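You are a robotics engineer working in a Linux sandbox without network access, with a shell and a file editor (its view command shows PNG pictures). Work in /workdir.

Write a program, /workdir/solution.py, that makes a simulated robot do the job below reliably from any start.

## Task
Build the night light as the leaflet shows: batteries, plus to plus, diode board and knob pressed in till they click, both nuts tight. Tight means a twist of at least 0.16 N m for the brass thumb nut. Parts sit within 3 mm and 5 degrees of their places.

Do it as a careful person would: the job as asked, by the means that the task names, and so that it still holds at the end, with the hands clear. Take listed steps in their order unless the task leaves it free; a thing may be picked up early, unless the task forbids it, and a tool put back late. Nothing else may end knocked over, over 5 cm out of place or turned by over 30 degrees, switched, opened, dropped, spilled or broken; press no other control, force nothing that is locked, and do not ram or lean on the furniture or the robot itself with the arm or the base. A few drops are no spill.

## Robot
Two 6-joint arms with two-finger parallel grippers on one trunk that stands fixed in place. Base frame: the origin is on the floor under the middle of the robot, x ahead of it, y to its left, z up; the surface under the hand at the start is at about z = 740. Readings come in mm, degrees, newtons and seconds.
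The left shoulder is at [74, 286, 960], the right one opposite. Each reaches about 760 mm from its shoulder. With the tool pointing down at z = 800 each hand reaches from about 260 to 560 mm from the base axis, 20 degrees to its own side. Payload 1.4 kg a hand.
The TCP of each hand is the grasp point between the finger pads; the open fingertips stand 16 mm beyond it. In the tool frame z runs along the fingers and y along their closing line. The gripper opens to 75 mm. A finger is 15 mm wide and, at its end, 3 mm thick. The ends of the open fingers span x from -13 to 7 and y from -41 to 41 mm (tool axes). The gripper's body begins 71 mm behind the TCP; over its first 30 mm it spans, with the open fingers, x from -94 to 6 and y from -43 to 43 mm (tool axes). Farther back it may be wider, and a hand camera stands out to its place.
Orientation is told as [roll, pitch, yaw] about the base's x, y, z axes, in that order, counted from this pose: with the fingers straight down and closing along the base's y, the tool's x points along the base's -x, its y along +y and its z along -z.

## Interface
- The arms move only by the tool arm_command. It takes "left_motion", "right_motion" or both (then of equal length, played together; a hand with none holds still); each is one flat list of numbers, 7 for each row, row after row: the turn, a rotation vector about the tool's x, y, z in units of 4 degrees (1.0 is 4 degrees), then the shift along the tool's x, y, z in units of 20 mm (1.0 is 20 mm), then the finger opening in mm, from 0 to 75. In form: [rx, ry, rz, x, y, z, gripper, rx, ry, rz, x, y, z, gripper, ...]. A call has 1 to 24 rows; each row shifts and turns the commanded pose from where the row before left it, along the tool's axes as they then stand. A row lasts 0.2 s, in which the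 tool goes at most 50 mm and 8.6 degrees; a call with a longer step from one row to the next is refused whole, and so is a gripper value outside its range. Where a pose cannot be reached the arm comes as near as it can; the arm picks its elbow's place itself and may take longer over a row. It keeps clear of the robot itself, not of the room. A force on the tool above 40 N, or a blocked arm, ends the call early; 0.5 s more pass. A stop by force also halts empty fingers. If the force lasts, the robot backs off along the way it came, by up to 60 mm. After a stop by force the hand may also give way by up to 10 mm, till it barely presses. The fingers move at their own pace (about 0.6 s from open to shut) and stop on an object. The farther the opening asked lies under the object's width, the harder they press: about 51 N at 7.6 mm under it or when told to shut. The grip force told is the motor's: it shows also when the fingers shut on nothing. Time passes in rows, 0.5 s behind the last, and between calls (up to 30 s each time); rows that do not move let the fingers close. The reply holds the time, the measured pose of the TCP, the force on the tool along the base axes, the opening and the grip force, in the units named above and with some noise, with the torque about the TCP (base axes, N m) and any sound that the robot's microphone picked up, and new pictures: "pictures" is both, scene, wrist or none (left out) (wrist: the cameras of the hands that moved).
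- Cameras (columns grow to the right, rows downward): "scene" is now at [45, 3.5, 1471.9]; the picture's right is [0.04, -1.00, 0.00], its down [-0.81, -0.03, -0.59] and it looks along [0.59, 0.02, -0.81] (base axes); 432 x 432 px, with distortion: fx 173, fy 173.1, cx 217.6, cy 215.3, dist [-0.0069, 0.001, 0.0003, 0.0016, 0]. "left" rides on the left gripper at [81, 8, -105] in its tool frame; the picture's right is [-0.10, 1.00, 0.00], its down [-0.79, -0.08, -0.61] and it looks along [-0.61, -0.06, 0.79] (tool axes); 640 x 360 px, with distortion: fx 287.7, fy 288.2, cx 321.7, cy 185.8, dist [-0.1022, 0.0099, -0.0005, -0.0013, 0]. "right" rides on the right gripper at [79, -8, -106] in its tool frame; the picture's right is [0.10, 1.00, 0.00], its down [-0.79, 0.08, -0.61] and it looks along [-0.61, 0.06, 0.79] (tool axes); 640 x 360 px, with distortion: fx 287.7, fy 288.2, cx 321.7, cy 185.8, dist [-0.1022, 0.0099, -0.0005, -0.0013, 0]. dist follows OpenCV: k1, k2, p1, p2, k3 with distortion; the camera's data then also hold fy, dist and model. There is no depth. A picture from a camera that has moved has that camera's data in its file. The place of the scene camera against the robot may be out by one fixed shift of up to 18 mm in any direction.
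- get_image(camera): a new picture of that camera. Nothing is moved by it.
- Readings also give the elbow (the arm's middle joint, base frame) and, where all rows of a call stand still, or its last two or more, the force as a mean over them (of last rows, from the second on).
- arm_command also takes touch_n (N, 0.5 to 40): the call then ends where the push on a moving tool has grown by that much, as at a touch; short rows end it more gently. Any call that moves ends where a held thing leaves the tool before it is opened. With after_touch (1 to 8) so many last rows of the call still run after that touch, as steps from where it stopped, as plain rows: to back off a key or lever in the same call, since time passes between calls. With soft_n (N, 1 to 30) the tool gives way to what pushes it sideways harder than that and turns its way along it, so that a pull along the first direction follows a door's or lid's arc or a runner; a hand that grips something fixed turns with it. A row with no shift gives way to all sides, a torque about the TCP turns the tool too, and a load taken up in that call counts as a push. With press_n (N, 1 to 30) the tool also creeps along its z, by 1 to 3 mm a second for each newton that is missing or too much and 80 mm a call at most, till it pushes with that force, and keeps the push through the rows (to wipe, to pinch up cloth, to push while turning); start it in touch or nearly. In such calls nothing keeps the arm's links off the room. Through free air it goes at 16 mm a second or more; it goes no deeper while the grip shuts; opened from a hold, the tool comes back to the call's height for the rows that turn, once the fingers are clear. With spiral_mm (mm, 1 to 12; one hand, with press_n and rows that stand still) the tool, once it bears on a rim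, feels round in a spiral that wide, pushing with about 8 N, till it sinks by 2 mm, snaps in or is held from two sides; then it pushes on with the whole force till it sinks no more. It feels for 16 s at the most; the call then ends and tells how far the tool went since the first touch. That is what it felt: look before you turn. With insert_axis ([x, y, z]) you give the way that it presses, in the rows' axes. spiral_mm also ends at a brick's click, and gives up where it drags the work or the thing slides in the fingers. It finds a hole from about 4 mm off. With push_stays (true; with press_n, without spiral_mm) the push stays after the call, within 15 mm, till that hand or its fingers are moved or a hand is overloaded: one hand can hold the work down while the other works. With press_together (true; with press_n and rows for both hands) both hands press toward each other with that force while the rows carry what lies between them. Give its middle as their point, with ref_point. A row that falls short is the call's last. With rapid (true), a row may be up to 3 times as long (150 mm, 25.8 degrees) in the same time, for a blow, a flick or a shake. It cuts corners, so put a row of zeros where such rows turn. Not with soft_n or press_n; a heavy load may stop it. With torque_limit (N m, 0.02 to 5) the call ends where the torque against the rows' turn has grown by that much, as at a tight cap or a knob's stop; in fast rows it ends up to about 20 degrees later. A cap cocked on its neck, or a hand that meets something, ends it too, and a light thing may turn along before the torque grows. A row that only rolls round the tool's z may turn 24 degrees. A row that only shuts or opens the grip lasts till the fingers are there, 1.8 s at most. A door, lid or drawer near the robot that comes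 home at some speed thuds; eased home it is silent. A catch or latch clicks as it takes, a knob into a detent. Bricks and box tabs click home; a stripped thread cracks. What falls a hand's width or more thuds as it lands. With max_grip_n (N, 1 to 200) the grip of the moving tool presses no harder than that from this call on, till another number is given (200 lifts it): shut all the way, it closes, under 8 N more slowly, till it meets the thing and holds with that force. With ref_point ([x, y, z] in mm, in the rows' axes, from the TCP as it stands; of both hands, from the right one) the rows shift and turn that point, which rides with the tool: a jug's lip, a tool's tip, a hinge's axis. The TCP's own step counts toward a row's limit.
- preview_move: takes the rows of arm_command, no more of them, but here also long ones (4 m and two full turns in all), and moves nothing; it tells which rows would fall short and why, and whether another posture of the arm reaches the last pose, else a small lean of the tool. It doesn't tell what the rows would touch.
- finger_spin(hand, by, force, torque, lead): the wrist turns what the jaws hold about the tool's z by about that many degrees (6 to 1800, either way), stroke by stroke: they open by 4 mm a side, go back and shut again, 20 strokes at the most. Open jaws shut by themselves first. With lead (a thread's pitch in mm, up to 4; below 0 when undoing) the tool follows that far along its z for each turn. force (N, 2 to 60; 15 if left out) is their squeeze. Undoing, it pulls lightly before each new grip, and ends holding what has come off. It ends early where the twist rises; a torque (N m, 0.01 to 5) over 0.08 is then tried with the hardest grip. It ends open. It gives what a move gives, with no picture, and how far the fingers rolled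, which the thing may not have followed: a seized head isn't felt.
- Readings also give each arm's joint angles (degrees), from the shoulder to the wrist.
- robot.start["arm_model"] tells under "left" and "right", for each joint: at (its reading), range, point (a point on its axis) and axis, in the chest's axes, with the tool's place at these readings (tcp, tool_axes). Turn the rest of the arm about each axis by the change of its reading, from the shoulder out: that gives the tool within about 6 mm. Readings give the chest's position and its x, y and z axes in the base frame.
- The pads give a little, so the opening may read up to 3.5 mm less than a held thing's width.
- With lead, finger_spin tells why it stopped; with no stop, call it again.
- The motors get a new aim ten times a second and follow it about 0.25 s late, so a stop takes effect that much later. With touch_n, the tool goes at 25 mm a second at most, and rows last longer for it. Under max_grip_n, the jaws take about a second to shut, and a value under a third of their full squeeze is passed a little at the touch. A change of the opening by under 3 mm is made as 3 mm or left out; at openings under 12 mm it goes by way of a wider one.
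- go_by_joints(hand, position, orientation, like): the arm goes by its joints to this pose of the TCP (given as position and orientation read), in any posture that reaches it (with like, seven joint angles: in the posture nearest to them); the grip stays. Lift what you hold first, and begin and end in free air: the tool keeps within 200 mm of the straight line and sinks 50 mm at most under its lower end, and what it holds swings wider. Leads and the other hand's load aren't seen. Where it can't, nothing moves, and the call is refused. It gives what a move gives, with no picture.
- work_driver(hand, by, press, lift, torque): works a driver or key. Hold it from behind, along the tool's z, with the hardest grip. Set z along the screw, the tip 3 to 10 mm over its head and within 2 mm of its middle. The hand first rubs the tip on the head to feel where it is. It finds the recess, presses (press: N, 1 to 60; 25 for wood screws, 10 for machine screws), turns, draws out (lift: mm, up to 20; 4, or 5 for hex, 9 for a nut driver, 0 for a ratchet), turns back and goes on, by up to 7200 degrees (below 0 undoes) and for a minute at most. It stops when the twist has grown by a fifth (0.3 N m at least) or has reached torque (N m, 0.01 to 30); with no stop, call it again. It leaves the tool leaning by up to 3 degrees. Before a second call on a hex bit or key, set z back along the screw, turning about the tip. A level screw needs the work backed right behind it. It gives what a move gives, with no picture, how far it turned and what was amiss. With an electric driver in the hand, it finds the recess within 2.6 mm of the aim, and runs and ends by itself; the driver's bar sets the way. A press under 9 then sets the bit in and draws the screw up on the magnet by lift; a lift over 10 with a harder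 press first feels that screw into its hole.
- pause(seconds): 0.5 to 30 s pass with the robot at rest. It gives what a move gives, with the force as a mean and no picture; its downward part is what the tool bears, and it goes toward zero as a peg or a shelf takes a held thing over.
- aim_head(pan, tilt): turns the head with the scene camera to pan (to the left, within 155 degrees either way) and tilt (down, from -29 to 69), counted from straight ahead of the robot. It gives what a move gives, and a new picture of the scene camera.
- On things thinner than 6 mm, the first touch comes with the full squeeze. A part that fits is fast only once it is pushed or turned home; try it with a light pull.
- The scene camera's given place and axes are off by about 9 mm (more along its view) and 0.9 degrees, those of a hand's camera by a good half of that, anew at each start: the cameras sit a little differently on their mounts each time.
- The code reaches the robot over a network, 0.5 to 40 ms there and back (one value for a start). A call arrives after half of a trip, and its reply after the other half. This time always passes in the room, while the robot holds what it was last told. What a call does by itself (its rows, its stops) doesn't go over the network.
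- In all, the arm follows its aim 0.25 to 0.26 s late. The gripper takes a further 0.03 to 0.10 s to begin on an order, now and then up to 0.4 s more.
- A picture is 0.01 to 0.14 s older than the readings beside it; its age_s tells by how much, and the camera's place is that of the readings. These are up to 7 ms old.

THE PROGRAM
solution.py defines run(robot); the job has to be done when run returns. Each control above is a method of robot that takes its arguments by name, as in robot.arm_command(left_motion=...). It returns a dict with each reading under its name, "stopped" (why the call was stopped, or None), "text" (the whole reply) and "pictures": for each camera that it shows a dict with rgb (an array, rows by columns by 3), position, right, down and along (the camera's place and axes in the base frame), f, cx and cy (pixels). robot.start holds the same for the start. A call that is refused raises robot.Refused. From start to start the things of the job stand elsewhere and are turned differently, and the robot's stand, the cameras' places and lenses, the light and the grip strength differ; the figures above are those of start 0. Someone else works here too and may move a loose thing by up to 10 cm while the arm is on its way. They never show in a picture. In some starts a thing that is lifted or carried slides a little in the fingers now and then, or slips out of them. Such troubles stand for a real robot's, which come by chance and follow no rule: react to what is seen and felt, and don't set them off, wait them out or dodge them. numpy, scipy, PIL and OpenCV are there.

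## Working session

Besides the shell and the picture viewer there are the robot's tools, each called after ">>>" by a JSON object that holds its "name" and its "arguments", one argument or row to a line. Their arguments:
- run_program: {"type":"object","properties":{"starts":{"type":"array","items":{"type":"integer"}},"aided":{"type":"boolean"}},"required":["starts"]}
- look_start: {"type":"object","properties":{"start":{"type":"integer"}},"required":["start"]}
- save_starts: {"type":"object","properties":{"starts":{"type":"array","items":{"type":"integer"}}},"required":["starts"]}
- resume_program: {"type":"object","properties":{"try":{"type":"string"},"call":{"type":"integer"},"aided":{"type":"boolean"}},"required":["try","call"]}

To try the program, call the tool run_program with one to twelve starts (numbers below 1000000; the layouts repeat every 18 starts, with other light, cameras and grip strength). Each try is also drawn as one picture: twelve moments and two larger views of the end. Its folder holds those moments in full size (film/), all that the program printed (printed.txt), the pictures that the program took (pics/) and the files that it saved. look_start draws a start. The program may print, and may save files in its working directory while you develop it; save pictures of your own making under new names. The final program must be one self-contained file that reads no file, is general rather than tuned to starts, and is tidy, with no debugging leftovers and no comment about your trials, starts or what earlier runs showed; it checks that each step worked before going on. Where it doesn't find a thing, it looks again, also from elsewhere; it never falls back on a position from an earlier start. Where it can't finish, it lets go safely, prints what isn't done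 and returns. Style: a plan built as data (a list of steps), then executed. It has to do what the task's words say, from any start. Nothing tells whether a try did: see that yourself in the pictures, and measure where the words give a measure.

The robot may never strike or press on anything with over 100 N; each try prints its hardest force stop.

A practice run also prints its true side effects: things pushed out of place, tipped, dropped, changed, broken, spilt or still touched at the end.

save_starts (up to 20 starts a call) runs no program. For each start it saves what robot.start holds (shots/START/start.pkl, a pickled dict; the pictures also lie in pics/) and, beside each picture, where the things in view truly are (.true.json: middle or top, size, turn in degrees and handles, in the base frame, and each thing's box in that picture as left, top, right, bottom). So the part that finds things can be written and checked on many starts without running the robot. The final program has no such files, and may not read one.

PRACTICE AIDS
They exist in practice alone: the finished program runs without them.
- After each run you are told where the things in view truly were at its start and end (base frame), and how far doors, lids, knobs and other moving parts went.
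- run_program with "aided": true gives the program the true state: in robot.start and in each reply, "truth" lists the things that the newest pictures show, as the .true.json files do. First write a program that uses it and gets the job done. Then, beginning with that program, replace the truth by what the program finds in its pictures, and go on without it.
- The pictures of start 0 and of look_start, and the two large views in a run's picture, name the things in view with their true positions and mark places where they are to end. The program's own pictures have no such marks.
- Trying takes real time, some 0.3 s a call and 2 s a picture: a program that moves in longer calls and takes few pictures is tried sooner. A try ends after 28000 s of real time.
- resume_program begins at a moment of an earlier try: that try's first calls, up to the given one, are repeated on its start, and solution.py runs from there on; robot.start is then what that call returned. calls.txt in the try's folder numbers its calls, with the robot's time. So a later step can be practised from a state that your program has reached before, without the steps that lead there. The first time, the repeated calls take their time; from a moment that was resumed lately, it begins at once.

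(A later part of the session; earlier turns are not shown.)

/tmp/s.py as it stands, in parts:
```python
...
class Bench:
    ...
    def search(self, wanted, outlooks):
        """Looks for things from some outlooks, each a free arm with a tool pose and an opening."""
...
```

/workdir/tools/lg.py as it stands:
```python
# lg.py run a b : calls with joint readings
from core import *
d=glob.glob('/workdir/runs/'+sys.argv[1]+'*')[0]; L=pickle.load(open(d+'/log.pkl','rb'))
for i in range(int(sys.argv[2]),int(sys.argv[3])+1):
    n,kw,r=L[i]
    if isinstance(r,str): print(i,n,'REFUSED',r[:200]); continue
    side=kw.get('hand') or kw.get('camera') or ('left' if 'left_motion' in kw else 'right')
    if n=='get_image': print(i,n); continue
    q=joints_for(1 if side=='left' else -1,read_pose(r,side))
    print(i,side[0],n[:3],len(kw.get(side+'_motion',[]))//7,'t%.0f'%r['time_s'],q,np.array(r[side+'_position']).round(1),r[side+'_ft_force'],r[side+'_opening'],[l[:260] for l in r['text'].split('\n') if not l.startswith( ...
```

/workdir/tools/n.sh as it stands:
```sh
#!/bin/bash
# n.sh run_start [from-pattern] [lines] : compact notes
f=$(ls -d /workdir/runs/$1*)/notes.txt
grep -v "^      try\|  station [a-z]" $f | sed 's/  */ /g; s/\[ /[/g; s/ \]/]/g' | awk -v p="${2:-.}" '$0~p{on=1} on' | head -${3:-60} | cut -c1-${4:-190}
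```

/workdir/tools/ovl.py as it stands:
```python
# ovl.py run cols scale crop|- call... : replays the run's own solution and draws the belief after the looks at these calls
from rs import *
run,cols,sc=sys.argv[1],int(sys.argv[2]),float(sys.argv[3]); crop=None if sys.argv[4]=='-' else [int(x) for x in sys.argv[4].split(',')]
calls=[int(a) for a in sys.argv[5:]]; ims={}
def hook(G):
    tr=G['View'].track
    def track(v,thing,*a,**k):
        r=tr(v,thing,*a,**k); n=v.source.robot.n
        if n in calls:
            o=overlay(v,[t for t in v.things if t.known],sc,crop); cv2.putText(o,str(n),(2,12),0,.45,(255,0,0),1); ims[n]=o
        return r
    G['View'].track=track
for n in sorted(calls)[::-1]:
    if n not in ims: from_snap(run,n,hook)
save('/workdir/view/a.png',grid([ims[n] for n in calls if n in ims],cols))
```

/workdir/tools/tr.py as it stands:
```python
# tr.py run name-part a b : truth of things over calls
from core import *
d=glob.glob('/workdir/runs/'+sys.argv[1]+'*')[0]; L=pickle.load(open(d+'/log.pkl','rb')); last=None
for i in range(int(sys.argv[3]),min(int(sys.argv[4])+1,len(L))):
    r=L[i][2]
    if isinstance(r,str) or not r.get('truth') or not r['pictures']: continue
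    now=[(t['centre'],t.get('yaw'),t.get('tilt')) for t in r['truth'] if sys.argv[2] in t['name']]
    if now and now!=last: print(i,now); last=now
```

```bash
cd /workdir; tools/n.sh 035_start68 "== knob try 0" 44 170; python3 tools/tr.py 035_start68 "knob" 0 640 | head -20; tools/n.sh 035_start125 "== first battery" 60 170 | grep -v "found\|base True"; python3 tools/tr.py 035_start125 "battery" 0 140 | head -20
```

```text
== knob try 0 call 486 t 948
 station 221 [295.58 150. 743. 0. 0. -90.] 13.9 20.2
 knob: left cost 2.1 final True gap 8.0 tool [-4.02 -1.08 20.18 2.62 -19.89 14.85] goal [358.21 197.55 788.31 0.04 -0.03 -118.95]
 [488l] knob False 0.54/37/0.5 slip 0 
TROUBLE call 488: the knob is not where it was
== knob try 1 call 488 t 957
 found knob True [388.67 -103.16 745.93 0.06 -0.01 0.01] [252. 15.]
 station 221 [295.58 150. 743. 0. 0. -90.] 13.9 20.2
 knob: left cost 2.1 final True gap 5.0 tool [-3.73 -2.15 19.23 13.08 3.5 -149.5] goal [358.22 197.55 788.32 0.04 -0.03 -118.95]
 [505l] knob True 0.86/57/1.5 slip 0 
 [506l] knob True 0.81/47/1.6 slip 0 
 steer 2 miss 0.17 [0. 0. 0. 0.04 -0.01 0.]
 grasp err [4.38 0.48 -7.06 -0.15 1.03 -0.09]
TROUBLE call 511: the fingers do not get down to the knob
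== knob try 2 call 511 t 1006
 found knob True [388.92 -103.15 745.94 0.06 -0. 0.01] [251. 16.]
 station 221 [295.58 150. 743. 0. 0. -90.] 14.9 20.2
 knob: left cost 3.1 final True gap 8.0 tool [-4.02 1.08 20.18 -2.62 -19.89 -14.85] goal [358.22 197.59 788.34 0.03 -0.03 -88.95]
 [528l] knob False 0.50/34/0.6 slip 0 
TROUBLE call 528: the knob is not where it was
== knob try 3 call 528 t 1048
 [532l] hand True 0.98/108/4.0 slip 0 
 [534l] hand True 0.96/106/1.7 slip 0 
 [551r] hand True 0.97/107/3.2 slip 0 
 [553r] hand True 0.58/64/1.5 slip 0 
 found base True [345.22 176.78 743.02 0.05 -0.07 -119.62] [3990. 180.]
 found pane board True [404.39 -145.45 739.98 -0.04 -0.01 -89.88] [1673. 110.]
 found frame board True [400.65 501.11 740. 0.03 -0.02 89.88] [1080. 3.]
 found orange pane True [424.49 -79.4 745.8 0.1 -0.53 -89.84] [183. 23.]
 found green pane True [499.73 -207.43 746.1 -0.51 0.12 -89.84] [519. 46.]
 found blue pane True [499.41 -79.36 746.02 -0.28 -0.42 -90.13] [368. 64.]
 found knob True [389.44 -103.51 746. 0.69 -0.28 -0.04] [388. 50.]
 station 221 [295.58 150. 743. 0. 0. -90.] 16.3 20.2
 knob: left cost 4.5 final True gap 8.0 tool [-1.45 -0.39 18.8 -0. -0. -165.] goal [357.03 197.65 788.52 0.05 -0.08 -119.63]
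 [571l] pane board True 1.00/97/1.5 slip 0 
 [571l] knob True 0.88/59/0.8 slip 0 
 [572l] pane board True 1.00/75/1.0 slip 0 
 [572l] knob True 0.89/50/0.5 slip 0 
 steer 1 miss 2.18 [0. 0. 0. 0.37 -0.44 0.]
 grasp err [0.94 0.49 -0.28 -0.47 0.02 -0.08]
 [577l] knob True 1.00/31/0.5 slip 0 
 in hand [-1.45 0. -0.04 0.08 -0.05 -0.] 18.5 [-0.6, -0.1, -2.1]
 [580l] base True 0.99/296/2.0 slip 0 
 [580l] knob True 1.00/31/0.9 slip 0 
0 [([388.0, -103.0, 753.0], -17.0, 0)]
92 [([388.0, -103.0, 753.0], -16.0, 0)]
577 [([387.0, -101.0, 770.0], -17.0, 1)]
580 [([357.0, 198.0, 825.0], -137.0, 1)]
583 [([360.0, 196.0, 814.0], -137.0, 2)]
589 [([359.0, 197.0, 814.0], -137.0, 2)]
591 [([360.0, 196.0, 814.0], -137.0, 2)]
595 [([359.0, 196.0, 814.0], -137.0, 2)]
599 [([355.0, 197.0, 807.0], -136.0, 0)]
604 [([359.0, 197.0, 818.0], -136.0, 0)]
609 [([358.0, 199.0, 811.0], -136.0, 1)]
614 [([359.0, 197.0, 811.0], -136.0, 2)]
616 [([359.0, 198.0, 811.0], -136.0, 2)]
618 [([357.0, 198.0, 799.0], -136.0, 0)]
626 [([357.0, 198.0, 797.0], -136.0, 0)]
== first battery, plus to plus try 0 call 0 t 0
 [4l] hand True 1.00/110/1.4 slip 0 
 [6l] hand True 1.00/110/1.8 slip 0 
 [23r] hand True 0.95/104/1.6 slip 0 
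 [25r] hand True 0.69/76/1.6 slip 0 
 station 245 [367.64 -25. 743. 0. 0. 120.] 38.8 34.4
 base: left cost 0.0 final True
 steer 0 miss 1.31 [0. 0. 0. 0.23 -0.26 0.]
 grasp err [0.38 1.23 -0.92 0.08 -0.01 0.07]
 in hand [-0.33 -0.05 1.13 0.1 0.02 -0.11] 57.8 [0.7, -0.1, -9.1]
 battery: right cost 7.5 final True gap 8.0 tool [-13.65 -0. 13.75 15.69 -0. 179.32] goal [390.85 -84.52 768.38 0. -0. 120.24]
 [60r] battery False 0.01/1/0.4 slip 0 
TROUBLE call 60: the battery is not where it was
== first battery, plus to plus try 1 call 60 t 151
 station 149 [369.57 -25.15 743.19 0. -0. 120.24] 24.3 33.3
 battery: left cost 3.3 final True gap 8.0 tool [17.17 -0. 14.18 31.26 -0. 177.27] goal [390.85 -84.51 768.38 0. -0. 120.24]
 [74l] battery True 0.93/66/1.6 slip 0 
 [75l] battery True 0.90/62/1.8 slip 0 
 steer 0 miss 0.66 [0. 0. 0. 0.1 0.15 0.]
 grasp err [-0.31 -0.51 -0.42 0.11 0.16 0.13]
 [79l] battery True 1.00/19/2.6 slip 0 
 in hand [-0.82 0.09 -0.45 0.01 0.36 0.07] 13.0 [-0.3, -0.4, -2.3]
 [81l] battery True 1.00/26/3.1 slip 0.25 
 [83l] battery True 0.86/18/2.6 slip 0 
 steer 5 miss 0.40 [0. 0.94 0. -0.03 -0.11 -0.06]
 [89l] battery True 0.88/21/2.8 slip 0 
 steer 5 miss 0.41 [0. 0.96 0. -0.04 -0.1 -0.02]
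 [96l] battery True 0.86/19/2.4 slip 0 
 steer 5 miss 0.51 [0. 0.91 0. -0.01 0.15 -0.01]
 [102l] battery True 0.88/21/3.0 slip 0 
 steer 0 miss 0.46 [0. 0.89 0. -0.01 0.13 0.06]
 hover [-2.66 -0.15 17.93] 7.63277603078177 [48. 51. 72. 39. 83. -12.] [0.09 0.01 -0.39 0.04 -0.07 -0.05]
 sunk [0.42 0.65 7.77] -2.5251071907403 [-1.4, 2.2, 0.8]
0 [([399.0, -223.0, 753.0], 101.0, 0), ([269.0, -157.0, 747.0], -148.0, 0)]
60 [([399.0, -223.0, 753.0], 101.0, 0), ([290.0, -55.0, 747.0], 97.0, 154)]
79 [([399.0, -223.0, 753.0], 101.0, 0), ([289.0, -56.0, 770.0], 97.0, 155)]
81 [([399.0, -223.0, 753.0], 101.0, 0), ([392.0, -83.0, 796.0], 121.0, 155)]
83 [([399.0, -223.0, 753.0], 101.0, 0), ([396.0, -85.0, 785.0], 119.0, 155)]
89 [([399.0, -223.0, 753.0], 101.0, 0), ([392.0, -89.0, 785.0], 118.0, 157)]
96 [([399.0, -223.0, 753.0], 101.0, 0), ([395.0, -85.0, 785.0], 119.0, 155)]
102 [([399.0, -223.0, 753.0], 101.0, 0), ([393.0, -88.0, 785.0], 118.0, 156)]
104 [([399.0, -223.0, 753.0], 101.0, 0), ([391.0, -86.0, 776.0], 118.0, 156)]
110 [([399.0, -223.0, 753.0], 101.0, 0), ([392.0, -85.0, 769.0], 118.0, 156)]
137 [([399.0, -223.0, 781.0], 101.0, 1), ([392.0, -85.0, 769.0], 118.0, 156)]
139 [([411.0, -70.0, 798.0], 122.0, 1), ([392.0, -85.0, 769.0], 118.0, 156)]
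```

```bash
cd /workdir; python3 tools/lg.py 035_start68 503 511 | cut -c1-150; python3 tools/lg.py 035_start125 111 120 | cut -c1-150;  tools/n.sh 035_start125 "== second battery" 18 170; python3 tools/ovl.py 035_start68 2 1 - 488 505 506 528
```

```text
503 l go_ 0 t992 [-28.67   3.58 107.21  69.8   92.58   1.83] [268.  420.7 952.9] [1.5, 1.1, 1.3] 45.6 
504 l arm 24 t997 [ 49.53  61.34  39.82  80.25 100.22 -79.39] [432.8 -25.9 868.4] [-4.2, 5.7, -1.6] 45.6 
505 l arm 6 t999 [ 59.76  68.41  39.28  73.63 101.42 -90.76] [ 383.8 -104.4  811.6] [-0.4, -0.6, 1.9] 45.6 
506 l arm 6 t1001 [ 58.93  71.2   39.8   71.11 101.54 -90.72] [389.8 -99.4 785.3] [-2.3, 2.8, 0.6] 30.4 
507 l arm 2 t1002 [ 58.9   71.14  39.26  70.53 101.12 -90.8 ] [ 391.6 -104.1  787.5] [-2.4, 4.4, -0.1] 30.4 
508 l arm 2 t1003 [ 58.89  71.17  39.19  70.88 100.52 -90.77] [ 389.7 -103.8  786.8] [-2.0, 3.2, -0.7] 30.4 
509 l arm 4 t1004 [ 59.33  71.44  40.79  68.61 101.51 -90.68] [ 389.3 -105.7  778.7] [-0.1, -0.5, 3.1] 30.4 
510 l arm 3 t1005 [ 59.56  71.29  41.47  68.05 102.51 -90.74] [ 389.8 -105.3  778.4] [-1.5, -0.6, 5.6] 30.2 
511 l arm 3 t1006 [ 59.51  71.32  41.57  67.93 102.51 -90.69] [ 390.1 -104.9  777.7] [-1.1, 0.2, 8.0] 30.2 
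111 l go_ 0 t238 [ 48.03  50.74  69.56  43.2   83.37 -11.87] [382.2 -73.5 812.7] [-0.5, -0.2, -0.5] 18.0 
112 l arm 24 t243 [-30.01   3.   107.39  69.3   89.51   1.09] [270.4 418.9 954. ] [2.0, 1.5, 0.6] 18.0 
113 l arm 1 t244 [-30.08   2.93 107.57  69.29  89.5    1.33] [269.7 418.6 953.6] [2.4, 1.0, 0.8] 18.0 
114 r go_ 0 t244 [-29.93   5.46 105.84  70.73  90.38   3.47] [ 271.2 -419.8  951.1] [-0.1, -0.3, -0.2] 7.4 
115 r arm 17 t248 [ 17.6   29.   107.84  47.81 108.4  100.1 ] [ 394.3 -205.9  807.9] [0.2, -0.4, 0.9] 45.6 
116 r arm 6 t250 [ 17.22  32.4  109.26  42.69 108.77  99.28] [ 397.  -208.5  782.7] [-1.0, 1.1, 1.8] 20.4 
117 r arm 4 t252 [ 17.6   33.55 109.36  41.4  108.87  99.72] [ 397.9 -206.2  775.5] [-1.1, -0.6, 7.2] 20.4 
118 r arm 3 t253 [ 17.52  33.53 109.5   41.25 108.97  99.82] [ 398.  -207.   775.2] [0.9, 0.5, 15.1] 20.2 
119 r arm 3 t254 [ 17.42  33.59 109.44  41.31 108.76  99.84] [ 397.9 -207.   775. ] [-1.1, 0.7, 16.8] 20.2 
120 r arm 9 t257 [ 16.91  28.31 106.52  50.25 108.88  98.85] [ 395.  -211.4  817.2] [0.2, 0.5, -1.3] 20.4 
== second battery, plus to plus try 0 call 110 t 227
 station 249 [369.93 -25.55 743.24 0. -0. 120.35] 23.8 32.8
 battery: right cost 13.0 final True gap 3.2 tool [19.17 -0. 14.18 31.26 -0. 177.27] goal [411.19 -73.24 768.43 0. -0. 120.35]
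 [115r] battery True 0.89/63/1.0 slip 0 
 [116r] battery True 0.74/51/1.8 slip 0 
 steer 0 miss 0.19 [0. 0. 0. 0.04 -0.01 0.]
 grasp err [-4.02 1.37 -9.32 -0.08 -0. 0.05]
TROUBLE call 119: the fingers do not get down to the battery
== second battery, plus to plus try 1 call 119 t 254
 found battery True [398.29 -222.28 752.95 0. -0. 101.08] [278. 27.]
 station 249 [369.98 -25.56 743.23 0. -0. 120.36] 22.7 31.7
 battery: right cost 12.8 final True gap 3.2 tool [17.17 -0. 14.18 31.26 -0. 177.27] goal [411.24 -73.25 768.43 0. -0. 120.36]
 [131r] battery True 0.93/66/0.8 slip 0 
 [132r] battery True 0.75/52/0.4 slip 0 
 steer 1 miss 0.81 [0. 0. 0. -0.17 -0.07 0.]
 grasp err [0.79 -1.65 0.51 0.45 0.1 -0.2]
 [137r] battery True 1.00/20/2.1 slip 0 
 in hand [-1.67 0.06 -0.84 -0.05 0.27 0.17] 13.0 [-0.1, -1.1, -2.2]
```

View /workdir/view/a.png

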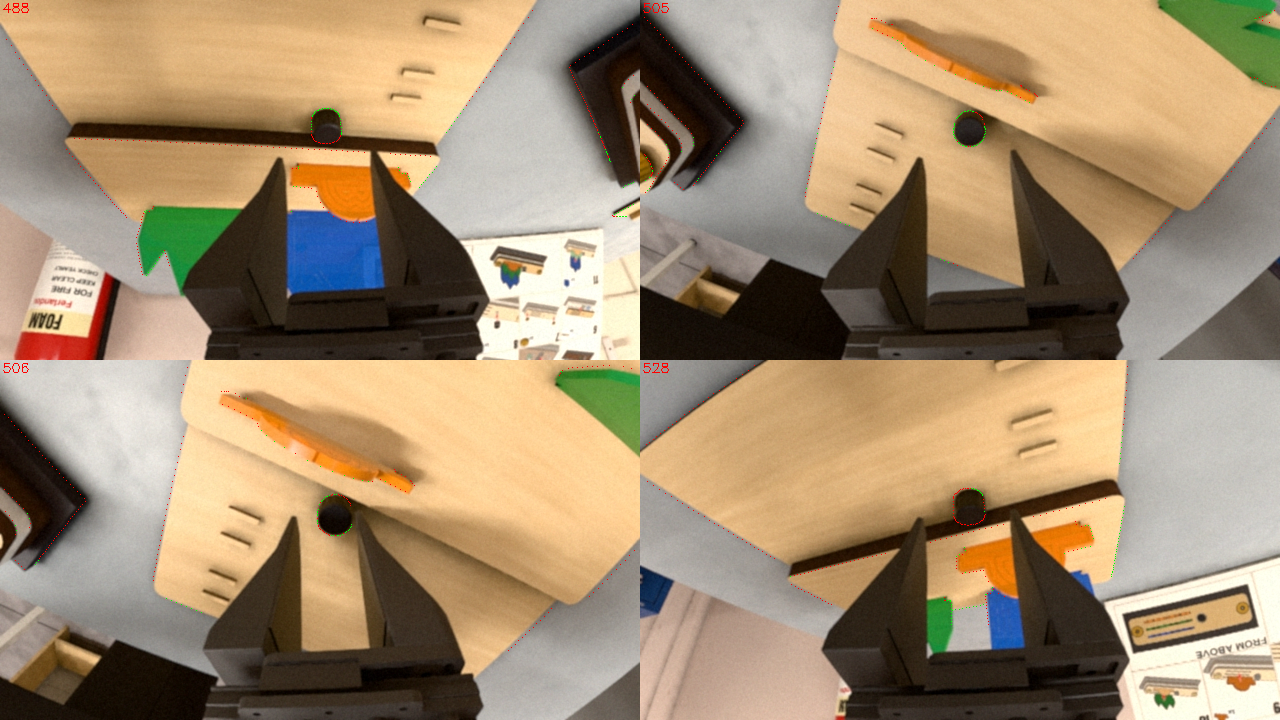

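```bash
cd /workdir; cat tools/w4.py; python3 tools/w4.py '03[45]' top 2 | cut -c1-170; python3 tools/w4.py '03[45]' w 2 | cut -c1-170
```

```text
# landings by part: belief offset, gap, truth; and whether it was the last
import glob,re,sys
import numpy as np
for d in sorted(glob.glob('/workdir/runs/'+sys.argv[1]+'_*')):
    on=False; rows=[]
    for l in open(d+'/notes.txt'):
        if l.startswith('=='): on=sys.argv[2] in l
        if on and l.startswith('    landed'):
            v=re.findall(r'\[([^\]]*)\]',l); g=float(re.search(r'\] (-?[\d.]+)(e-\d+)? ?(TRUE|$)',l.strip()).group(1)); o=np.array(v[1].split(),float)
            t=np.array(v[2].split(),float) if len(v)>2 else None
            rows.append(f"({o[0]:.1f},{o[1]:.1f}|{g:.1f})"+(f"T({t[0]:.1f},{t[1]:.1f},{t[2]:.0f})" if t is not None else ''))
        if on and l.startswith('    press'): rows.append('p'+l.split()[1]+('!' if 'snap' in l else ''))
    if len([r for r in rows if r[0]=='('])>=int(sys.argv[3]): print(d[-9:],re.sub(r'(p\d+ )+','',' '.join(rows)+' ') if 0 else re.sub(r'(p\d+ )+(p\d+)',r'\2',' '.join(rows)))
4_start21 (0.6,0.6|-5.5)T(2.0,1.0,58) (0.5,1.0|-4.1)T(2.0,2.0,60) (2.2,1.1|-3.8)T(4.0,2.0,60) (-0.6,0.6|-6.6)T(1.0,2.0,58)
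4_start34 (-0.6,-1.3|-5.2)T(-2.0,-2.0,58) (-0.5,-0.7|-4.7)T(-2.0,-1.0,59) (0.3,-0.2|-7.8)T(-1.0,-1.0,56)
4_start38 (0.7,0.9|-4.9)T(1.9,1.2,58) (0.6,1.0|-3.7)T(1.9,1.2,59) (2.2,0.4|-3.7)T(2.7,0.7,60) (3.3,1.7|-3.7)T(4.6,2.0,60) (2.5,2.2|-3.6)T(3.7,2.5,60) (3.4,0.6|-3.6)T(4.1,
5_start56 (1.5,-1.0|-4.0)T(1.7,-1.0,58) (1.6,0.1|-4.0)T(2.2,-0.1,58) (1.6,-0.1|-3.8)T(2.2,-0.1,58) (1.2,-0.1|-7.4)T(0.9,-0.5,54)
5_start60 (0.7,-0.3|-4.5)T(0.9,-0.5,58) (0.9,0.4|-3.7)T(1.4,0.4,58) (0.9,0.6|-3.6)T(1.4,0.4,58) (0.3,-0.3|-6.6)T(0.0,0.0,55)
5_start67 (-0.8,-0.7|-4.5)T(-1.7,-1.4,58) (-0.5,-0.7|-3.9)T(-1.7,-1.4,59) (-0.7,-0.5|-4.8)T(-2.6,-1.0,58) (-2.5,-0.9|-2.2)T(-4.0,-1.5,61) (-0.9,0.6|-3.5)T(-2.2,-0.1,60) (
4_start19 (0.2,-0.4|-6.5)T(0.0,0.0,51) (0.3,-0.8|-4.7)T(0.9,-0.4,53)
4_start21 (-2.5,0.7|-6.3)T(1.0,0.0,49) (0.3,0.2|-3.5)T(1.0,0.0,52) (0.3,0.4|-8.8)T(1.0,1.0,48)
4_start23 (-0.6,-0.4|-4.6)T(0.0,0.0,52) (-22.9,-0.2|-5.3)T(-1.0,0.0,53) (-4.0,-3.1|-6.8)T(19.0,-3.0,52) (-1.4,-3.3|-5.5)T(24.0,-3.0,53) (-1.7,-4.1|-5.5)T(23.0,-4.0,52) (-
4_start26 (-0.7,0.6|0.8)T(-2.2,-0.1,59) (-0.3,-0.1|1.1)T(-2.2,-0.1,59) (1.1,-0.8|-6.7)T(-0.9,-0.5,50) (-0.2,-0.2|-4.6)T(0.5,-0.9,53)
4_start28 (0.7,0.4|-3.4)T(1.0,1.0,54) (-0.3,0.6|-5.2)T(-0.0,1.0,52)
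4_start29 (-1.1,0.0|-9.3)T(-0.5,-0.9,48) (-1.2,0.3|-8.0)T(-0.5,-0.9,50)
4_start33 (-0.9,-0.0|-6.9)T(-0.0,0.0,50) (-1.3,1.0|-7.8)T(-0.4,1.4,49)
4_start34 (-0.7,-0.6|-5.0)T(-1.0,0.0,54) (-0.9,-0.1|-6.6)T(-1.0,0.0,51)
4_start38 (1.0,0.3|-5.0)T(0.9,-0.5,53) (0.7,0.2|-4.7)T(0.5,0.9,53)
4_start40 (0.3,0.6|-4.0)T(0.0,1.0,53) (1.0,0.5|-4.7)T(0.0,1.0,52)
4_start43 (0.3,-0.6|-5.1)T(0.5,-0.9,52) (-0.7,-0.4|-6.6)T(-0.9,-0.5,50)
4_start48 (-1.6,-1.5|-8.5)T(-0.9,-0.5,52) (-0.1,-0.7|-4.1)T(0.0,0.0,54)
_start125 (0.7,0.3|-3.7)T(1.4,0.4,54) (0.0,0.1|-10.0)T(1.4,0.4,49)
5_start54 (-0.6,-0.5|-7.9)T(-1.0,-1.0,49) (1.0,2.3|-0.3)T(1.0,2.0,58) (-0.1,-0.2|-5.1)T(-1.0,-1.0,53)
5_start55 (-0.9,0.0|-8.2)T(0.0,0.0,49) (-0.1,0.1|-6.2)T(0.0,0.0,52)
5_start56 (0.6,-0.0|-5.8)T(0.9,-0.5,53) (0.2,0.0|-3.5)T(0.9,-0.5,54)
5_start59 (-0.5,-0.9|-4.0)T(-1.0,-1.0,54) (0.5,-0.6|-4.7)T(-1.0,-1.0,53)
5_start60 (0.5,-0.5|-2.5)T(0.0,0.0,54) (0.3,-0.1|-2.1)T(0.0,0.0,55) (3.8,-2.4|0.6)T(3.0,-2.9,60) (3.1,-1.8|-0.4)T(2.1,-2.4,60) (0.8,-0.2|-1.6)T(0.0,0.0,58) (0.7,-0.3|-0.9
5_start62 (0.7,-0.7|-1.6)T(-0.4,-1.4,56) (0.7,-0.6|-4.0)T(-0.9,-0.5,53) (0.3,-0.3|-4.1)T(0.5,-0.9,53)
5_start63 (-0.6,-0.4|-9.2)T(-0.9,-0.4,48) (-0.2,-0.2|-9.7)T(-0.9,-0.4,48)
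5_start65 (-0.8,-0.2|-6.5)T(-0.9,0.5,51) (-0.7,0.3|-8.3)T(-0.9,0.5,49)
5_start67 (-1.5,-0.7|0.8)T(-1.7,-1.4,58) (-0.6,-0.1|-7.2)T(-1.3,-0.5,51) (-0.1,0.2|-7.4)T(-0.9,0.4,50) (0.1,0.5|-5.3)T(-0.9,0.4,53)
5_start68 (0.2,-0.7|-4.9)T(0.5,-0.9,52) (-0.3,-0.3|-4.7)T(0.5,-0.9,52)
```

```bash
cd /workdir; for s in 56 60 67; do tools/n.sh 035_start$s "== top plate" 400 150 | awk '/== first nut/{exit} /hover|sunk|rubbed|landed/' | cut -c1-110 | sed -E 's/([0-9]\.[0-9]{2})[0-9]+/\1/g'; echo; done;  tools/n.sh 035_start60 "== walnut" 400 150 | awk '/== white/{exit} /hover|sunk|rubbed|landed/' | cut -c1-120 | sed -E 's/([0-9]\.[0-9]{2})[0-9]+/\1/g'
```

```text
 hover [-2.3 -1.18 26.45] 6.00 [38. 25. 111. 42. 88. -24.] [-0.03 -0.34 -0.38 -0.01 0.08 0.16]
 sunk [1.52 0.08 16.07] -4.37 [-2.4, 1.9, 4.1]
 rubbed [1.94 -0.03 15.93] -4.52 [-0.9, 1.1, 5.2]
 rubbed [1.92 -0.34 16.03] -4.41 [-0.5, 0.3, 5.1]
 rubbed [1.98 -0.41 15.8] -4.64 [-1.0, 0.6, 4.8]
 landed [0. 0.] [1.53 -0.98 16.49] -3.96 TRUE [1.73 -1. 58.] yaw 0.0 tilt 0 base [348.0, 49.0, 7
 hover [-1.61 -0.79 25.12] 4.66 [39. 25. 111. 43. 88. -24.] [-0.03 -0.34 -0.1 -0.24 0.08 0.16]
 sunk [1.48 0. 16.69] -3.75 [-1.2, 1.8, 4.2]
 rubbed [2.19 -0.19 16.44] -4.00 [-1.8, 0.5, 4.8]
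 rubbed [1.88 -0.09 16.33] -4.11 [-0.8, 0.1, 6.1]
 rubbed [1.96 -0.27 16.22] -4.23 [-0.6, -0.2, 5.4]
 landed [0. 0.] [1.65 0.13 16.49] -3.95 TRUE [2.23 -0.13 58.] yaw 0.0 tilt 0 base [348.0, 49.0, 7
 hover [-1.36 -0.79 25.55] 5.10 [39. 25. 111. 42. 88. -24.] [-0.03 -0.34 -0.03 -0.37 0.08 0.16]
 sunk [1.94 0.69 16.7] -3.74 [-1.5, 2.7, 3.5]
 rubbed [2.01 0.66 16.34] -4.10 [-1.8, 0.1, 4.8]
 rubbed [1.77 0.7 16.4] -4.04 [-1.6, 1.1, 4.5]
 rubbed [1.82 0.14 16.29] -4.15 [-1.8, 0.5, 6.1]
 landed [0.8 0.] [1.59 -0.05 16.61] -3.84 TRUE [2.23 -0.13 58.] yaw 0.0 tilt 0 base [348.0, 49.0,
 hover [-1.79 -0.65 23.75] 3.30 [39. 25. 112. 42. 88. -24.] [-0.03 -0.41 -0.11 -0.27 0.08 0.16]
 sunk [0.95 0.38 16.63] -3.82 [0.3, -0.8, 2.4]
 rubbed [2.34 1.06 12.28] -8.16 [-1.0, -0.1, 0.4]
 landed [-0.8 0.] [1.21 -0.06 13.06] -7.39 TRUE [0.87 -0.5 54.] yaw 0.0 tilt 0 base [348.0, 49.0,

 hover [-1.32 -0.61 24.34] 3.88 [37. 46. 77. 57. 91. -26.] [-0.05 -0.59 -0.28 -0.19 0.02 0.03]
 sunk [0.35 0.58 15.76] -4.68 [-1.8, 1.6, 1.9]
 rubbed [0.32 1.05 15.45] -5.00 [-1.8, 2.5, 3.9]
 rubbed [0.31 0.66 15.38] -5.07 [-2.4, 1.2, 4.9]
 rubbed [0.47 0.54 15.27] -5.18 [-2.2, 2.3, 4.3]
 landed [0. 0.] [0.67 -0.3 15.99] -4.45 TRUE [0.87 -0.5 58.] yaw 0.0 tilt 1 base [437.0, 0.0, 769
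 hover [-1.56 -0.27 24.55] 4.10 [37. 45. 77. 56. 91. -26.] [-0.05 -0.78 -0.1 -0.24 0.02 0.03]
 sunk [0.56 0.86 17.01] -3.43 [-1.6, 0.8, 3.4]
 rubbed [0.62 0.67 16.59] -3.85 [-0.8, 0.4, 3.9]
 rubbed [0.47 0.46 16.6] -3.85 [-1.9, 1.4, 4.5]
 rubbed [0.74 0.62 16.5] -3.95 [-2.2, 2.1, 3.4]
 landed [0. 0.] [0.88 0.37 16.76] -3.68 TRUE [1.37 0.37 58.] yaw 0.0 tilt 1 base [437.0, 0.0, 76
 hover [-0.78 -0.41 25.29] 4.84 [37. 45. 78. 56. 91. -26.] [-0.05 -0.78 0.02 -0.37 0.02 0.03]
 sunk [1.15 0.46 16.93] -3.51 [-1.3, 1.0, 2.3]
 rubbed [1.69 0.37 16.55] -3.89 [-0.9, -0.2, 5.5]
 rubbed [1.36 0.47 16.5] -3.94 [-1.4, 1.2, 4.5]
 rubbed [1.36 -0.01 16.41] -4.04 [-0.5, -0.6, 5.0]
 landed [0.8 0.] [0.92 0.64 16.86] -3.58 TRUE [1.37 0.37 58.] yaw 0.0 tilt 1 base [437.0, 0.0, 76
 hover [-2.39 -0.53 26.18] 5.72 [37. 45. 78. 56. 91. -26.] [-0.05 -0.78 -0.11 -0.21 0.02 0.03]
 sunk [0.4 0.19 17.44] -3.01 [-0.3, 1.8, 1.1]
 rubbed [0.66 -0.26 13.51] -6.93 [0.5, -1.8, 1.2]
 landed [-0.8 0.] [0.35 -0.28 13.83] -6.62 TRUE [0. 0. 55.] yaw 0.0 tilt 1 base [437.0, 0.0, 769.

 hover [0.92 0.24 23.4] 2.94 [39. 51. 67. 59. 89. -28.] [-0.15 -0.72 0.02 -0.44 -0.01 0.04]
 sunk [-0.83 -1.05 16.12] -4.32 [-2.0, 1.0, 2.8]
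 rubbed [-0.93 -1.41 15.46] -4.98 [-1.7, 1.6, 4.7]
 rubbed [-0.43 -1.52 15.69] -4.75 [-1.2, 1.6, 4.8]
 rubbed [-0.18 -1.53 15.65] -4.79 [-0.7, -1.2, 5.6]
 landed [0. 0.] [-0.75 -0.7 16.] -4.45 TRUE [-1.73 -1.42 58.] yaw 0.0 tilt 0 base [453.0, -37.0, 7
 hover [0.84 0.25 23.42] 2.97 [39. 50. 68. 58. 89. -28.] [-0.15 -0.65 -0.13 -0.44 -0.17 0.02]
 sunk [-0.45 -0.93 16.85] -3.60 [-1.2, 0.3, 3.2]
 rubbed [-0.45 -1.13 16.22] -4.23 [-2.3, 1.3, 4.5]
 rubbed [-0.26 -1.11 16.25] -4.20 [-0.1, -0.2, 6.1]
 rubbed [0. -1.16 16.23] -4.21 [-1.5, 1.3, 4.6]
 landed [0. 0.] [-0.53 -0.73 16.51] -3.93 TRUE [-1.73 -1.42 59.] yaw -1.0 tilt 1 base [453.0, -3
 hover [2.52 1.08 27.22] 6.77 [39. 51. 66. 59. 89. -28.] [-0.15 -0.65 -0.13 -0.44 -0.17 0.02]
 sunk [-0.82 -0.12 15.84] -4.61 [-2.2, 1.2, 2.0]
 rubbed [-0.77 -0.28 15.3] -5.15 [-1.6, 1.3, 4.9]
 rubbed [-0.64 -0.24 15.07] -5.38 [-2.4, 1.6, 5.2]
 rubbed [-0.61 -0.48 15.18] -5.26 [-2.2, 1.4, 4.6]
 landed [0.8 0.] [-0.69 -0.48 15.64] -4.80 TRUE [-2.64 -1.01 58.] yaw -1.0 tilt 0 base [453.0, -3
 hover [-0.03 0.76 24.08] 3.63 [39. 51. 67. 58. 88. -29.] [-0.15 -0.91 0.13 -0.34 -0.17 0.02]
 sunk [-2.29 -0.66 18.44] -2.00 [-1.9, 1.7, 1.3]
 rubbed [-2.33 -1.33 17.81] -2.63 [-4.0, 3.0, 3.8]
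 rubbed [-2.82 -1.07 17.65] -2.79 [-2.4, 1.6, 3.3]
 rubbed [-2.78 -0.9 17.59] -2.85 [-1.0, 0.6, 4.6]
 landed [-0.8 0.] [-2.55 -0.93 18.22] -2.22 TRUE [-3.96 -1.52 61.] yaw -1.0 tilt 1 base [453.0, -
 hover [1.04 1.33 24.96] 4.51 [39. 50. 68. 58. 88. -29.] [-0.15 -0.91 -0.69 0.04 -0.17 0.14]
 sunk [-1.37 0.06 17.04] -3.40 [-3.0, 2.3, 0.7]
 rubbed [-0.68 0.22 16.72] -3.73 [-0.5, 0.5, 3.4]
 rubbed [-0.92 0.62 16.49] -3.96 [-2.8, 1.1, 3.9]
 rubbed [-1.1 0.51 16.3] -4.15 [-3.3, 1.7, 2.9]
 landed [0. 0.7] [-0.88 0.59 16.98] -3.47 TRUE [-2.23 -0.1 60.] yaw 0.0 tilt 1 base [453.0, -37.0
 hover [1.53 -0.29 24.35] 3.90 [39. 50. 68. 58. 88. -29.] [-0.15 -0.75 -0.23 -0.18 -0.17 0.14]
 sunk [-0.55 -1.46 16.79] -3.65 [-2.5, 2.0, 2.2]
 rubbed [-0.03 -0.53 12.1] -8.34 [0.7, -0.3, 1.9]
 landed [0. -0.7] [-0.01 -0.21 12.26] -8.19 TRUE [-1.32 -0.51 55.] yaw -1.0 tilt 2 base [453.0, -

 hover [-1.05 -0.41 41.3] 3.85 [39. 52. 66. 61. 92. -23.] [-0.13 -0.39 0.11 -0.17 -0.02 0.05]
 sunk [0.19 0.39 36.72] -0.72 [-0.2, 0.2, 0.9]
 rubbed [1.98 1. 31.26] -6.19 [-1.6, 2.2, 0.5]
 landed [0. 0.] [0.46 -0.47 34.99] -2.46 TRUE [0. 0. 54.] yaw -180.0 tilt 1 base [437.0, 0.0, 769.0] 120.0
 hover [-1.55 -1.05 42.67] 5.22 [39. 52. 66. 61. 93. -24.] [-0.13 -0.69 -0.22 0.07 0.13 0.05]
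 sunk [-0.57 -0.49 38.79] 1.33 [-0.7, 2.0, 0.2]
 rubbed [0.51 -0.02 35.27] -2.17 [2.1, -1.4, 1.1]
 landed [0. 0.] [0.34 -0.14 35.35] -2.10 TRUE [0. 0. 55.] yaw -180.0 tilt 2 base [437.0, 0.0, 769.0] 120.0
 hover [-0.53 -0.77 42.52] 5.06 [39. 52. 65. 62. 93. -23.] [-0.13 -0.69 -0.22 0.07 0.13 0.05]
 sunk [-0.09 -0.62 41.58] 4.13 [-0.9, 1.6, 1.0]
 rubbed [4.04 -2.31 38.15] 0.70 [-2.0, 1.1, 0.5]
 landed [0.8 0.] [3.84 -2.36 38.08] 0.62 TRUE [2.96 -2.87 60.] yaw -180.0 tilt 3 base [437.0, 0.0, 769.0] 
 hover [-1.86 -0.2 40.95] 3.49 [39. 51. 68. 58. 93. -23.] [-0.13 -0.9 0.02 -0.17 0.11 -0.03]
 sunk [-1.43 -0.05 39.63] 2.17 [-1.6, 0.6, 0.3]
 rubbed [2.39 -1.06 37.28] -0.16 [0.0, 1.1, 0.6]
 landed [-0.8 0.] [3.13 -1.8 37.03] -0.41 TRUE [2.1 -2.37 60.] yaw -180.0 tilt 3 base [437.0, 0.0, 769.0]
 hover [-2.22 -0.39 44.69] 7.23 [39. 50. 69. 58. 93. -23.] [-0.13 -0.9 0.21 -0.37 0.11 -0.13]
 sunk [-0.51 0.32 39.9] 2.45 [-0.6, 0.9, 1.4]
 rubbed [1.3 0.96 35.84] -1.61 [-1.5, 0.3, 0.7]
 landed [0. 0.7] [0.84 -0.22 35.87] -1.57 TRUE [0. 0. 58.] yaw -180.0 tilt 2 base [437.0, 0.0, 769.0] 120.
 hover [-1.52 -0.89 41.9] 4.44 [39. 50. 70. 57. 93. -23.] [-0.13 -0.9 -0.03 -0.33 0.11 -0.09]
 sunk [-0.33 -0.36 38.24] 0.79 [-0.4, 0.6, 1.6]
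 rubbed [0.85 0.13 36.46] -0.98 [-0.6, -1.4, 1.6]
 landed [0. -0.7] [0.71 -0.28 36.52] -0.93 TRUE [0.87 -0.5 59.] yaw -180.0 tilt 3 base [437.0, 0.0, 769.0]
 hover [-0.04 -0.55 43.42] 5.97 [39. 50. 69. 58. 94. -23.] [-0.13 -0.4 -0.03 -0.47 0.11 -0.09]
 sunk [2.36 0.79 35.24] -2.21 [-1.6, 1.4, 2.5]
 rubbed [3.47 0.17 34.73] -2.71 [-3.3, 2.2, 3.7]
 rubbed [3.26 0.4 34.72] -2.73 [-2.6, 1.7, 5.1]
 rubbed [3.43 0.07 34.79] -2.65 [-0.1, -0.3, 5.5]
 landed [1.6 0.] [3.19 -1.07 35.54] -1.90 TRUE [2.6 -1.5 58.] yaw -179.0 tilt 3 base [437.0, 0.0, 769.0] 1
 hover [-4.18 -0.64 44.87] 7.41 [39. 50. 69. 58. 93. -23.] [-0.13 -0.4 -0.54 -0.04 0.11 -0.09]
 sunk [-2.7 0.37 39.7] 2.25 [-1.4, 0.5, 3.6]
 rubbed [-0.65 0.43 33.19] -4.26 [-1.8, 1.0, 0.7]
 landed [-1.6 0.] [0.28 -0.38 33.07] -4.37 TRUE [0. 0. 54.] yaw -180.0 tilt 2 base [437.0, 0.0, 769.0] 120.
```

```bash
cd /workdir; cat > tools/x5.py <<'E'
import glob,re,collections
import numpy as np
D=collections.defaultdict(list)
for d in sorted(glob.glob('/workdir/runs/03[45]_*')):
    L=open(d+'/notes.txt').read().split('\n')
    for i,l in enumerate(L):
        if l.startswith('=='): part=l.split()[1]; part={'first':l.split()[2][:3],'second':l.split()[2][:3],'orange':'pane','green':'pane','blue':'pane','walnut':'frame','white':'frame'}.get(part,part)
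        if l.startswith('    hover'): hg=float(re.search(r'\] (-?[\d.]+) ',l).group(1))
        if l.startswith('    sunk'):
            v=re.findall(r'\[([^\]]*)\]',l); g=float(re.search(r'\] (-?[\d.e-]+) ',l).group(1)); o=np.array(v[0].split(),float); F=eval(v[1])
            j=i
            while j<len(L)-1 and not L[j].startswith('    landed'): j+=1
            k=j+1
            while k<len(L)-1 and not re.match(r'    (hover|lowered|press|turned)|==|TROUBLE',L[k]): k+=1
            D[part].append((g,F[2],hg,o[0],o[1],bool(re.match(r'    (lowered|press|turned)',L[k]))))
for p,R in D.items():
    R=np.array(R,float); print('##',p,len(R),'ok %.2f'%R[:,5].mean())
    for a,b in zip((-20,-6,-4,-2.5,-1,0,1,2.5),(-6,-4,-2.5,-1,0,1,2.5,20)):
        x=R[(R[:,0]>=a)&(R[:,0]<b)]
        if len(x): print(f'  gap {a}..{b} n {len(x)} ok {x[:,5].mean():.2f} Fz',np.percentile(x[:,1],(10,50,90)).round(1),'off',np.hypot(x[:,3],x[:,4]).mean().round(1))
E
python3 tools/x5.py
```

```text
## bat 55 ok 0.93
  gap -6..-4 n 2 ok 1.00 Fz [1.  1.2 1.4] off 2.5
  gap -4..-2.5 n 23 ok 1.00 Fz [0.3 1.2 1.8] off 1.5
  gap -2.5..-1 n 15 ok 1.00 Fz [0.1 1.1 2.2] off 0.9
  gap -1..0 n 9 ok 0.67 Fz [1.  2.5 4.7] off 0.6
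  gap 0..1 n 4 ok 0.75 Fz [0.4 1.8 2.6] off 0.4
  gap 1..2.5 n 1 ok 1.00 Fz [0.6 0.6 0.6] off 0.8
  gap 2.5..20 n 1 ok 1.00 Fz [1.4 1.4 1.4] off 1.8
## diode 34 ok 0.68
  gap -4..-2.5 n 9 ok 1.00 Fz [-0.6  0.4  0.9] off 1.4
  gap -2.5..-1 n 9 ok 0.89 Fz [0.7 1.  1.6] off 1.1
  gap -1..0 n 9 ok 0.67 Fz [0.5 0.7 1.3] off 0.9
  gap 0..1 n 1 ok 0.00 Fz [-0.4 -0.4 -0.4] off 2.0
  gap 1..2.5 n 1 ok 0.00 Fz [-0.2 -0.2 -0.2] off 1.7
  gap 2.5..20 n 5 ok 0.00 Fz [-0.4  0.   0.2] off 1.4
## frame 65 ok 0.75
  gap -20..-6 n 1 ok 0.00 Fz [0.2 0.2 0.2] off 3.2
  gap -6..-4 n 20 ok 0.90 Fz [-0.2  1.   1.5] off 1.6
  gap -4..-2.5 n 9 ok 1.00 Fz [0.7 1.1 1.4] off 1.1
  gap -2.5..-1 n 16 ok 0.94 Fz [0.4 1.6 2. ] off 1.0
  gap -1..0 n 7 ok 0.57 Fz [0.4 1.  1.5] off 0.8
  gap 0..1 n 5 ok 0.40 Fz [0.7 1.5 3.3] off 0.5
  gap 1..2.5 n 6 ok 0.17 Fz [0.2 2.5 5. ] off 1.2
  gap 2.5..20 n 1 ok 0.00 Fz [1. 1. 1.] off 0.6
## top 45 ok 0.49
  gap -20..-6 n 7 ok 0.86 Fz [-0.3  0.5  1. ] off 1.7
  gap -6..-4 n 12 ok 0.58 Fz [0.7 1.8 3.1] off 1.3
  gap -4..-2.5 n 21 ok 0.43 Fz [1.  2.1 3.4] off 1.3
  gap -2.5..-1 n 5 ok 0.00 Fz [1.8 3.5 3.7] off 1.2
## nut 66 ok 0.74
  gap -4..-2.5 n 7 ok 0.57 Fz [-3.6  0.4  1.8] off 1.3
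  gap -2.5..-1 n 32 ok 0.88 Fz [-3.1  1.6  3.5] off 0.8
  gap -1..0 n 16 ok 0.69 Fz [-2.6  1.7  2.8] off 0.9
  gap 0..1 n 6 ok 0.83 Fz [-0.1  1.2  3.4] off 0.4
  gap 1..2.5 n 2 ok 0.50 Fz [0.5 2.3 4.1] off 0.7
  gap 2.5..20 n 3 ok 0.00 Fz [4.9 5.4 6.3] off 1.7
## knob 25 ok 0.76
  gap -6..-4 n 3 ok 1.00 Fz [0.6 1.6 1.8] off 0.9
  gap -4..-2.5 n 4 ok 0.75 Fz [0.9 1.3 1.7] off 0.8
  gap -2.5..-1 n 10 ok 1.00 Fz [1.3 1.8 3.1] off 0.5
  gap -1..0 n 3 ok 0.67 Fz [1.7 2.2 3.9] off 0.4
  gap 0..1 n 3 ok 0.33 Fz [3.3 7.1 9. ] off 0.7
  gap 1..2.5 n 1 ok 0.00 Fz [9.1 9.1 9.1] off 1.2
  gap 2.5..20 n 1 ok 0.00 Fz [4.7 4.7 4.7] off 1.6
## pane 77 ok 0.74
  gap -20..-6 n 33 ok 0.91 Fz [-0.3  1.   1.9] off 1.4
  gap -6..-4 n 20 ok 0.75 Fz [0.1 1.2 3.4] off 1.3
  gap -4..-2.5 n 8 ok 0.88 Fz [0.3 1.3 2.9] off 0.6
  gap -2.5..-1 n 6 ok 0.67 Fz [1.6 2.8 3.6] off 1.1
  gap -1..0 n 1 ok 0.00 Fz [11.5 11.5 11.5] off 10.2
  gap 0..1 n 1 ok 0.00 Fz [3.9 3.9 3.9] off 1.3
  gap 1..2.5 n 3 ok 0.33 Fz [2.8 4.7 5.7] off 1.8
  gap 2.5..20 n 5 ok 0.00 Fz [ 4.3  7.  13.9] off 4.8
```

```bash
cd /workdir; for s in 54 60 63 65; do echo "## $s"; python3 tools/tr.py 035_start$s "pane parts" 0 1000; done; python3 tools/lg.py 035_start60 826 834 | cut -c1-140;  python3 tools/lg.py 035_start54 629 634 | cut -c1-140
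```

```text
## 54
0 [([503.0, -295.0, 750.0], -90.0, 0)]
636 [([472.0, -291.0, 750.0], -93.0, 0)]
## 60
0 [([503.0, -295.0, 750.0], -90.0, 0)]
832 [([459.0, -290.0, 750.0], -93.0, 0)]
## 63
0 [([453.0, -295.0, 750.0], -90.0, 0)]
604 [([421.0, -297.0, 750.0], -89.0, 0)]
## 65
0 [([503.0, -295.0, 750.0], -90.0, 0)]
557 [([465.0, -291.0, 750.0], -92.0, 0)]
826 r arm 12 t1298 [ -1.99  45.51  73.77  49.11  89.66 -88.7 ] [ 557.  -360.3  841.7] [7.1, 0.1, -0.7] 4.2 
827 r arm 5 t1300 [ -1.94  43.45  77.23  49.11  89.72 -88.16] [ 542.4 -359.5  841.3] [7.4, -0.2, -0.7] 4.0 
828 r arm 2 t1300 [ -1.94  43.51  77.3   48.98  89.7  -88.26] [ 542.5 -359.5  840.6] [1.5, -0.3, 0.3] 4.0 
829 r arm 2 t1302 [ -1.94  43.53  77.26  49.    89.7  -88.26] [ 542.6 -359.5  840.6] [-0.8, 0.7, 0.0] 24.0 
830 r arm 9 t1304 [ -1.86  41.05  69.27  59.37  89.72 -88.18] [ 544.  -358.9  893.4] [1.1, -0.8, -2.3] 24.0 
831 r go_ 0 t1305 [ -1.89  41.02  69.24  59.53  89.71 -88.21] [ 543.5 -359.1  893.7] [0.7, 0.2, -2.1] 24.0 
832 r arm 24 t1310 [-3.56 26.75 87.32 64.38 89.97 74.03] [ 443.3 -281.4  910.1] [4.4, -0.4, -0.8] 8.2 
833 r go_ 0 t1311 [-3.61 26.73 87.36 64.38 89.89 74.39] [ 443.4 -281.4  910.1] [4.1, 0.4, 0.7] 8.2 
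834 r arm 9 t1313 [-1.54 31.92 80.57 65.68 89.69 26.65] [ 437.7 -289.5  904.5] [-4.0, 0.4, -1.4] 8.2 
629 r arm 2 t1093 [ -1.04  63.08  41.47  69.69  89.39 -97.01] [ 596.3 -351.6  837.1] [-1.3, 0.6, 0.4] 3.5 ['stops so far: 4, the hardest at 
630 r arm 12 t1096 [ -0.96  50.13  65.87  57.11  89.46 -96.94] [ 562.5 -350.5  837.4] [7.8, 0.0, 0.8] 3.8 ['stops so far: 4, the hardest at 
631 r arm 4 t1097 [ -1.13  49.16  67.68  55.77  89.49 -97.03] [ 560.8 -352.1  837.6] [7.6, 0.0, -0.3] 3.8 ['stops so far: 4, the hardest at 
632 r arm 2 t1098 [ -1.09  49.26  67.64  55.72  89.4  -96.97] [ 561.  -351.5  836.9] [-0.1, -0.1, -0.1] 3.8 ['stops so far: 4, the hardest a
633 r arm 2 t1099 [ -1.06  49.31  67.52  55.79  89.39 -97.04] [ 561.3 -351.2  837. ] [-2.1, 0.6, 0.5] 24.0 ['stops so far: 4, the hardest at
634 r arm 9 t1102 [ -0.99  47.72  59.12  65.98  89.42 -96.98] [ 561.8 -350.7  885.9] [0.4, -0.4, -1.7] 24.0 ['stops so far: 4, the hardest a
```

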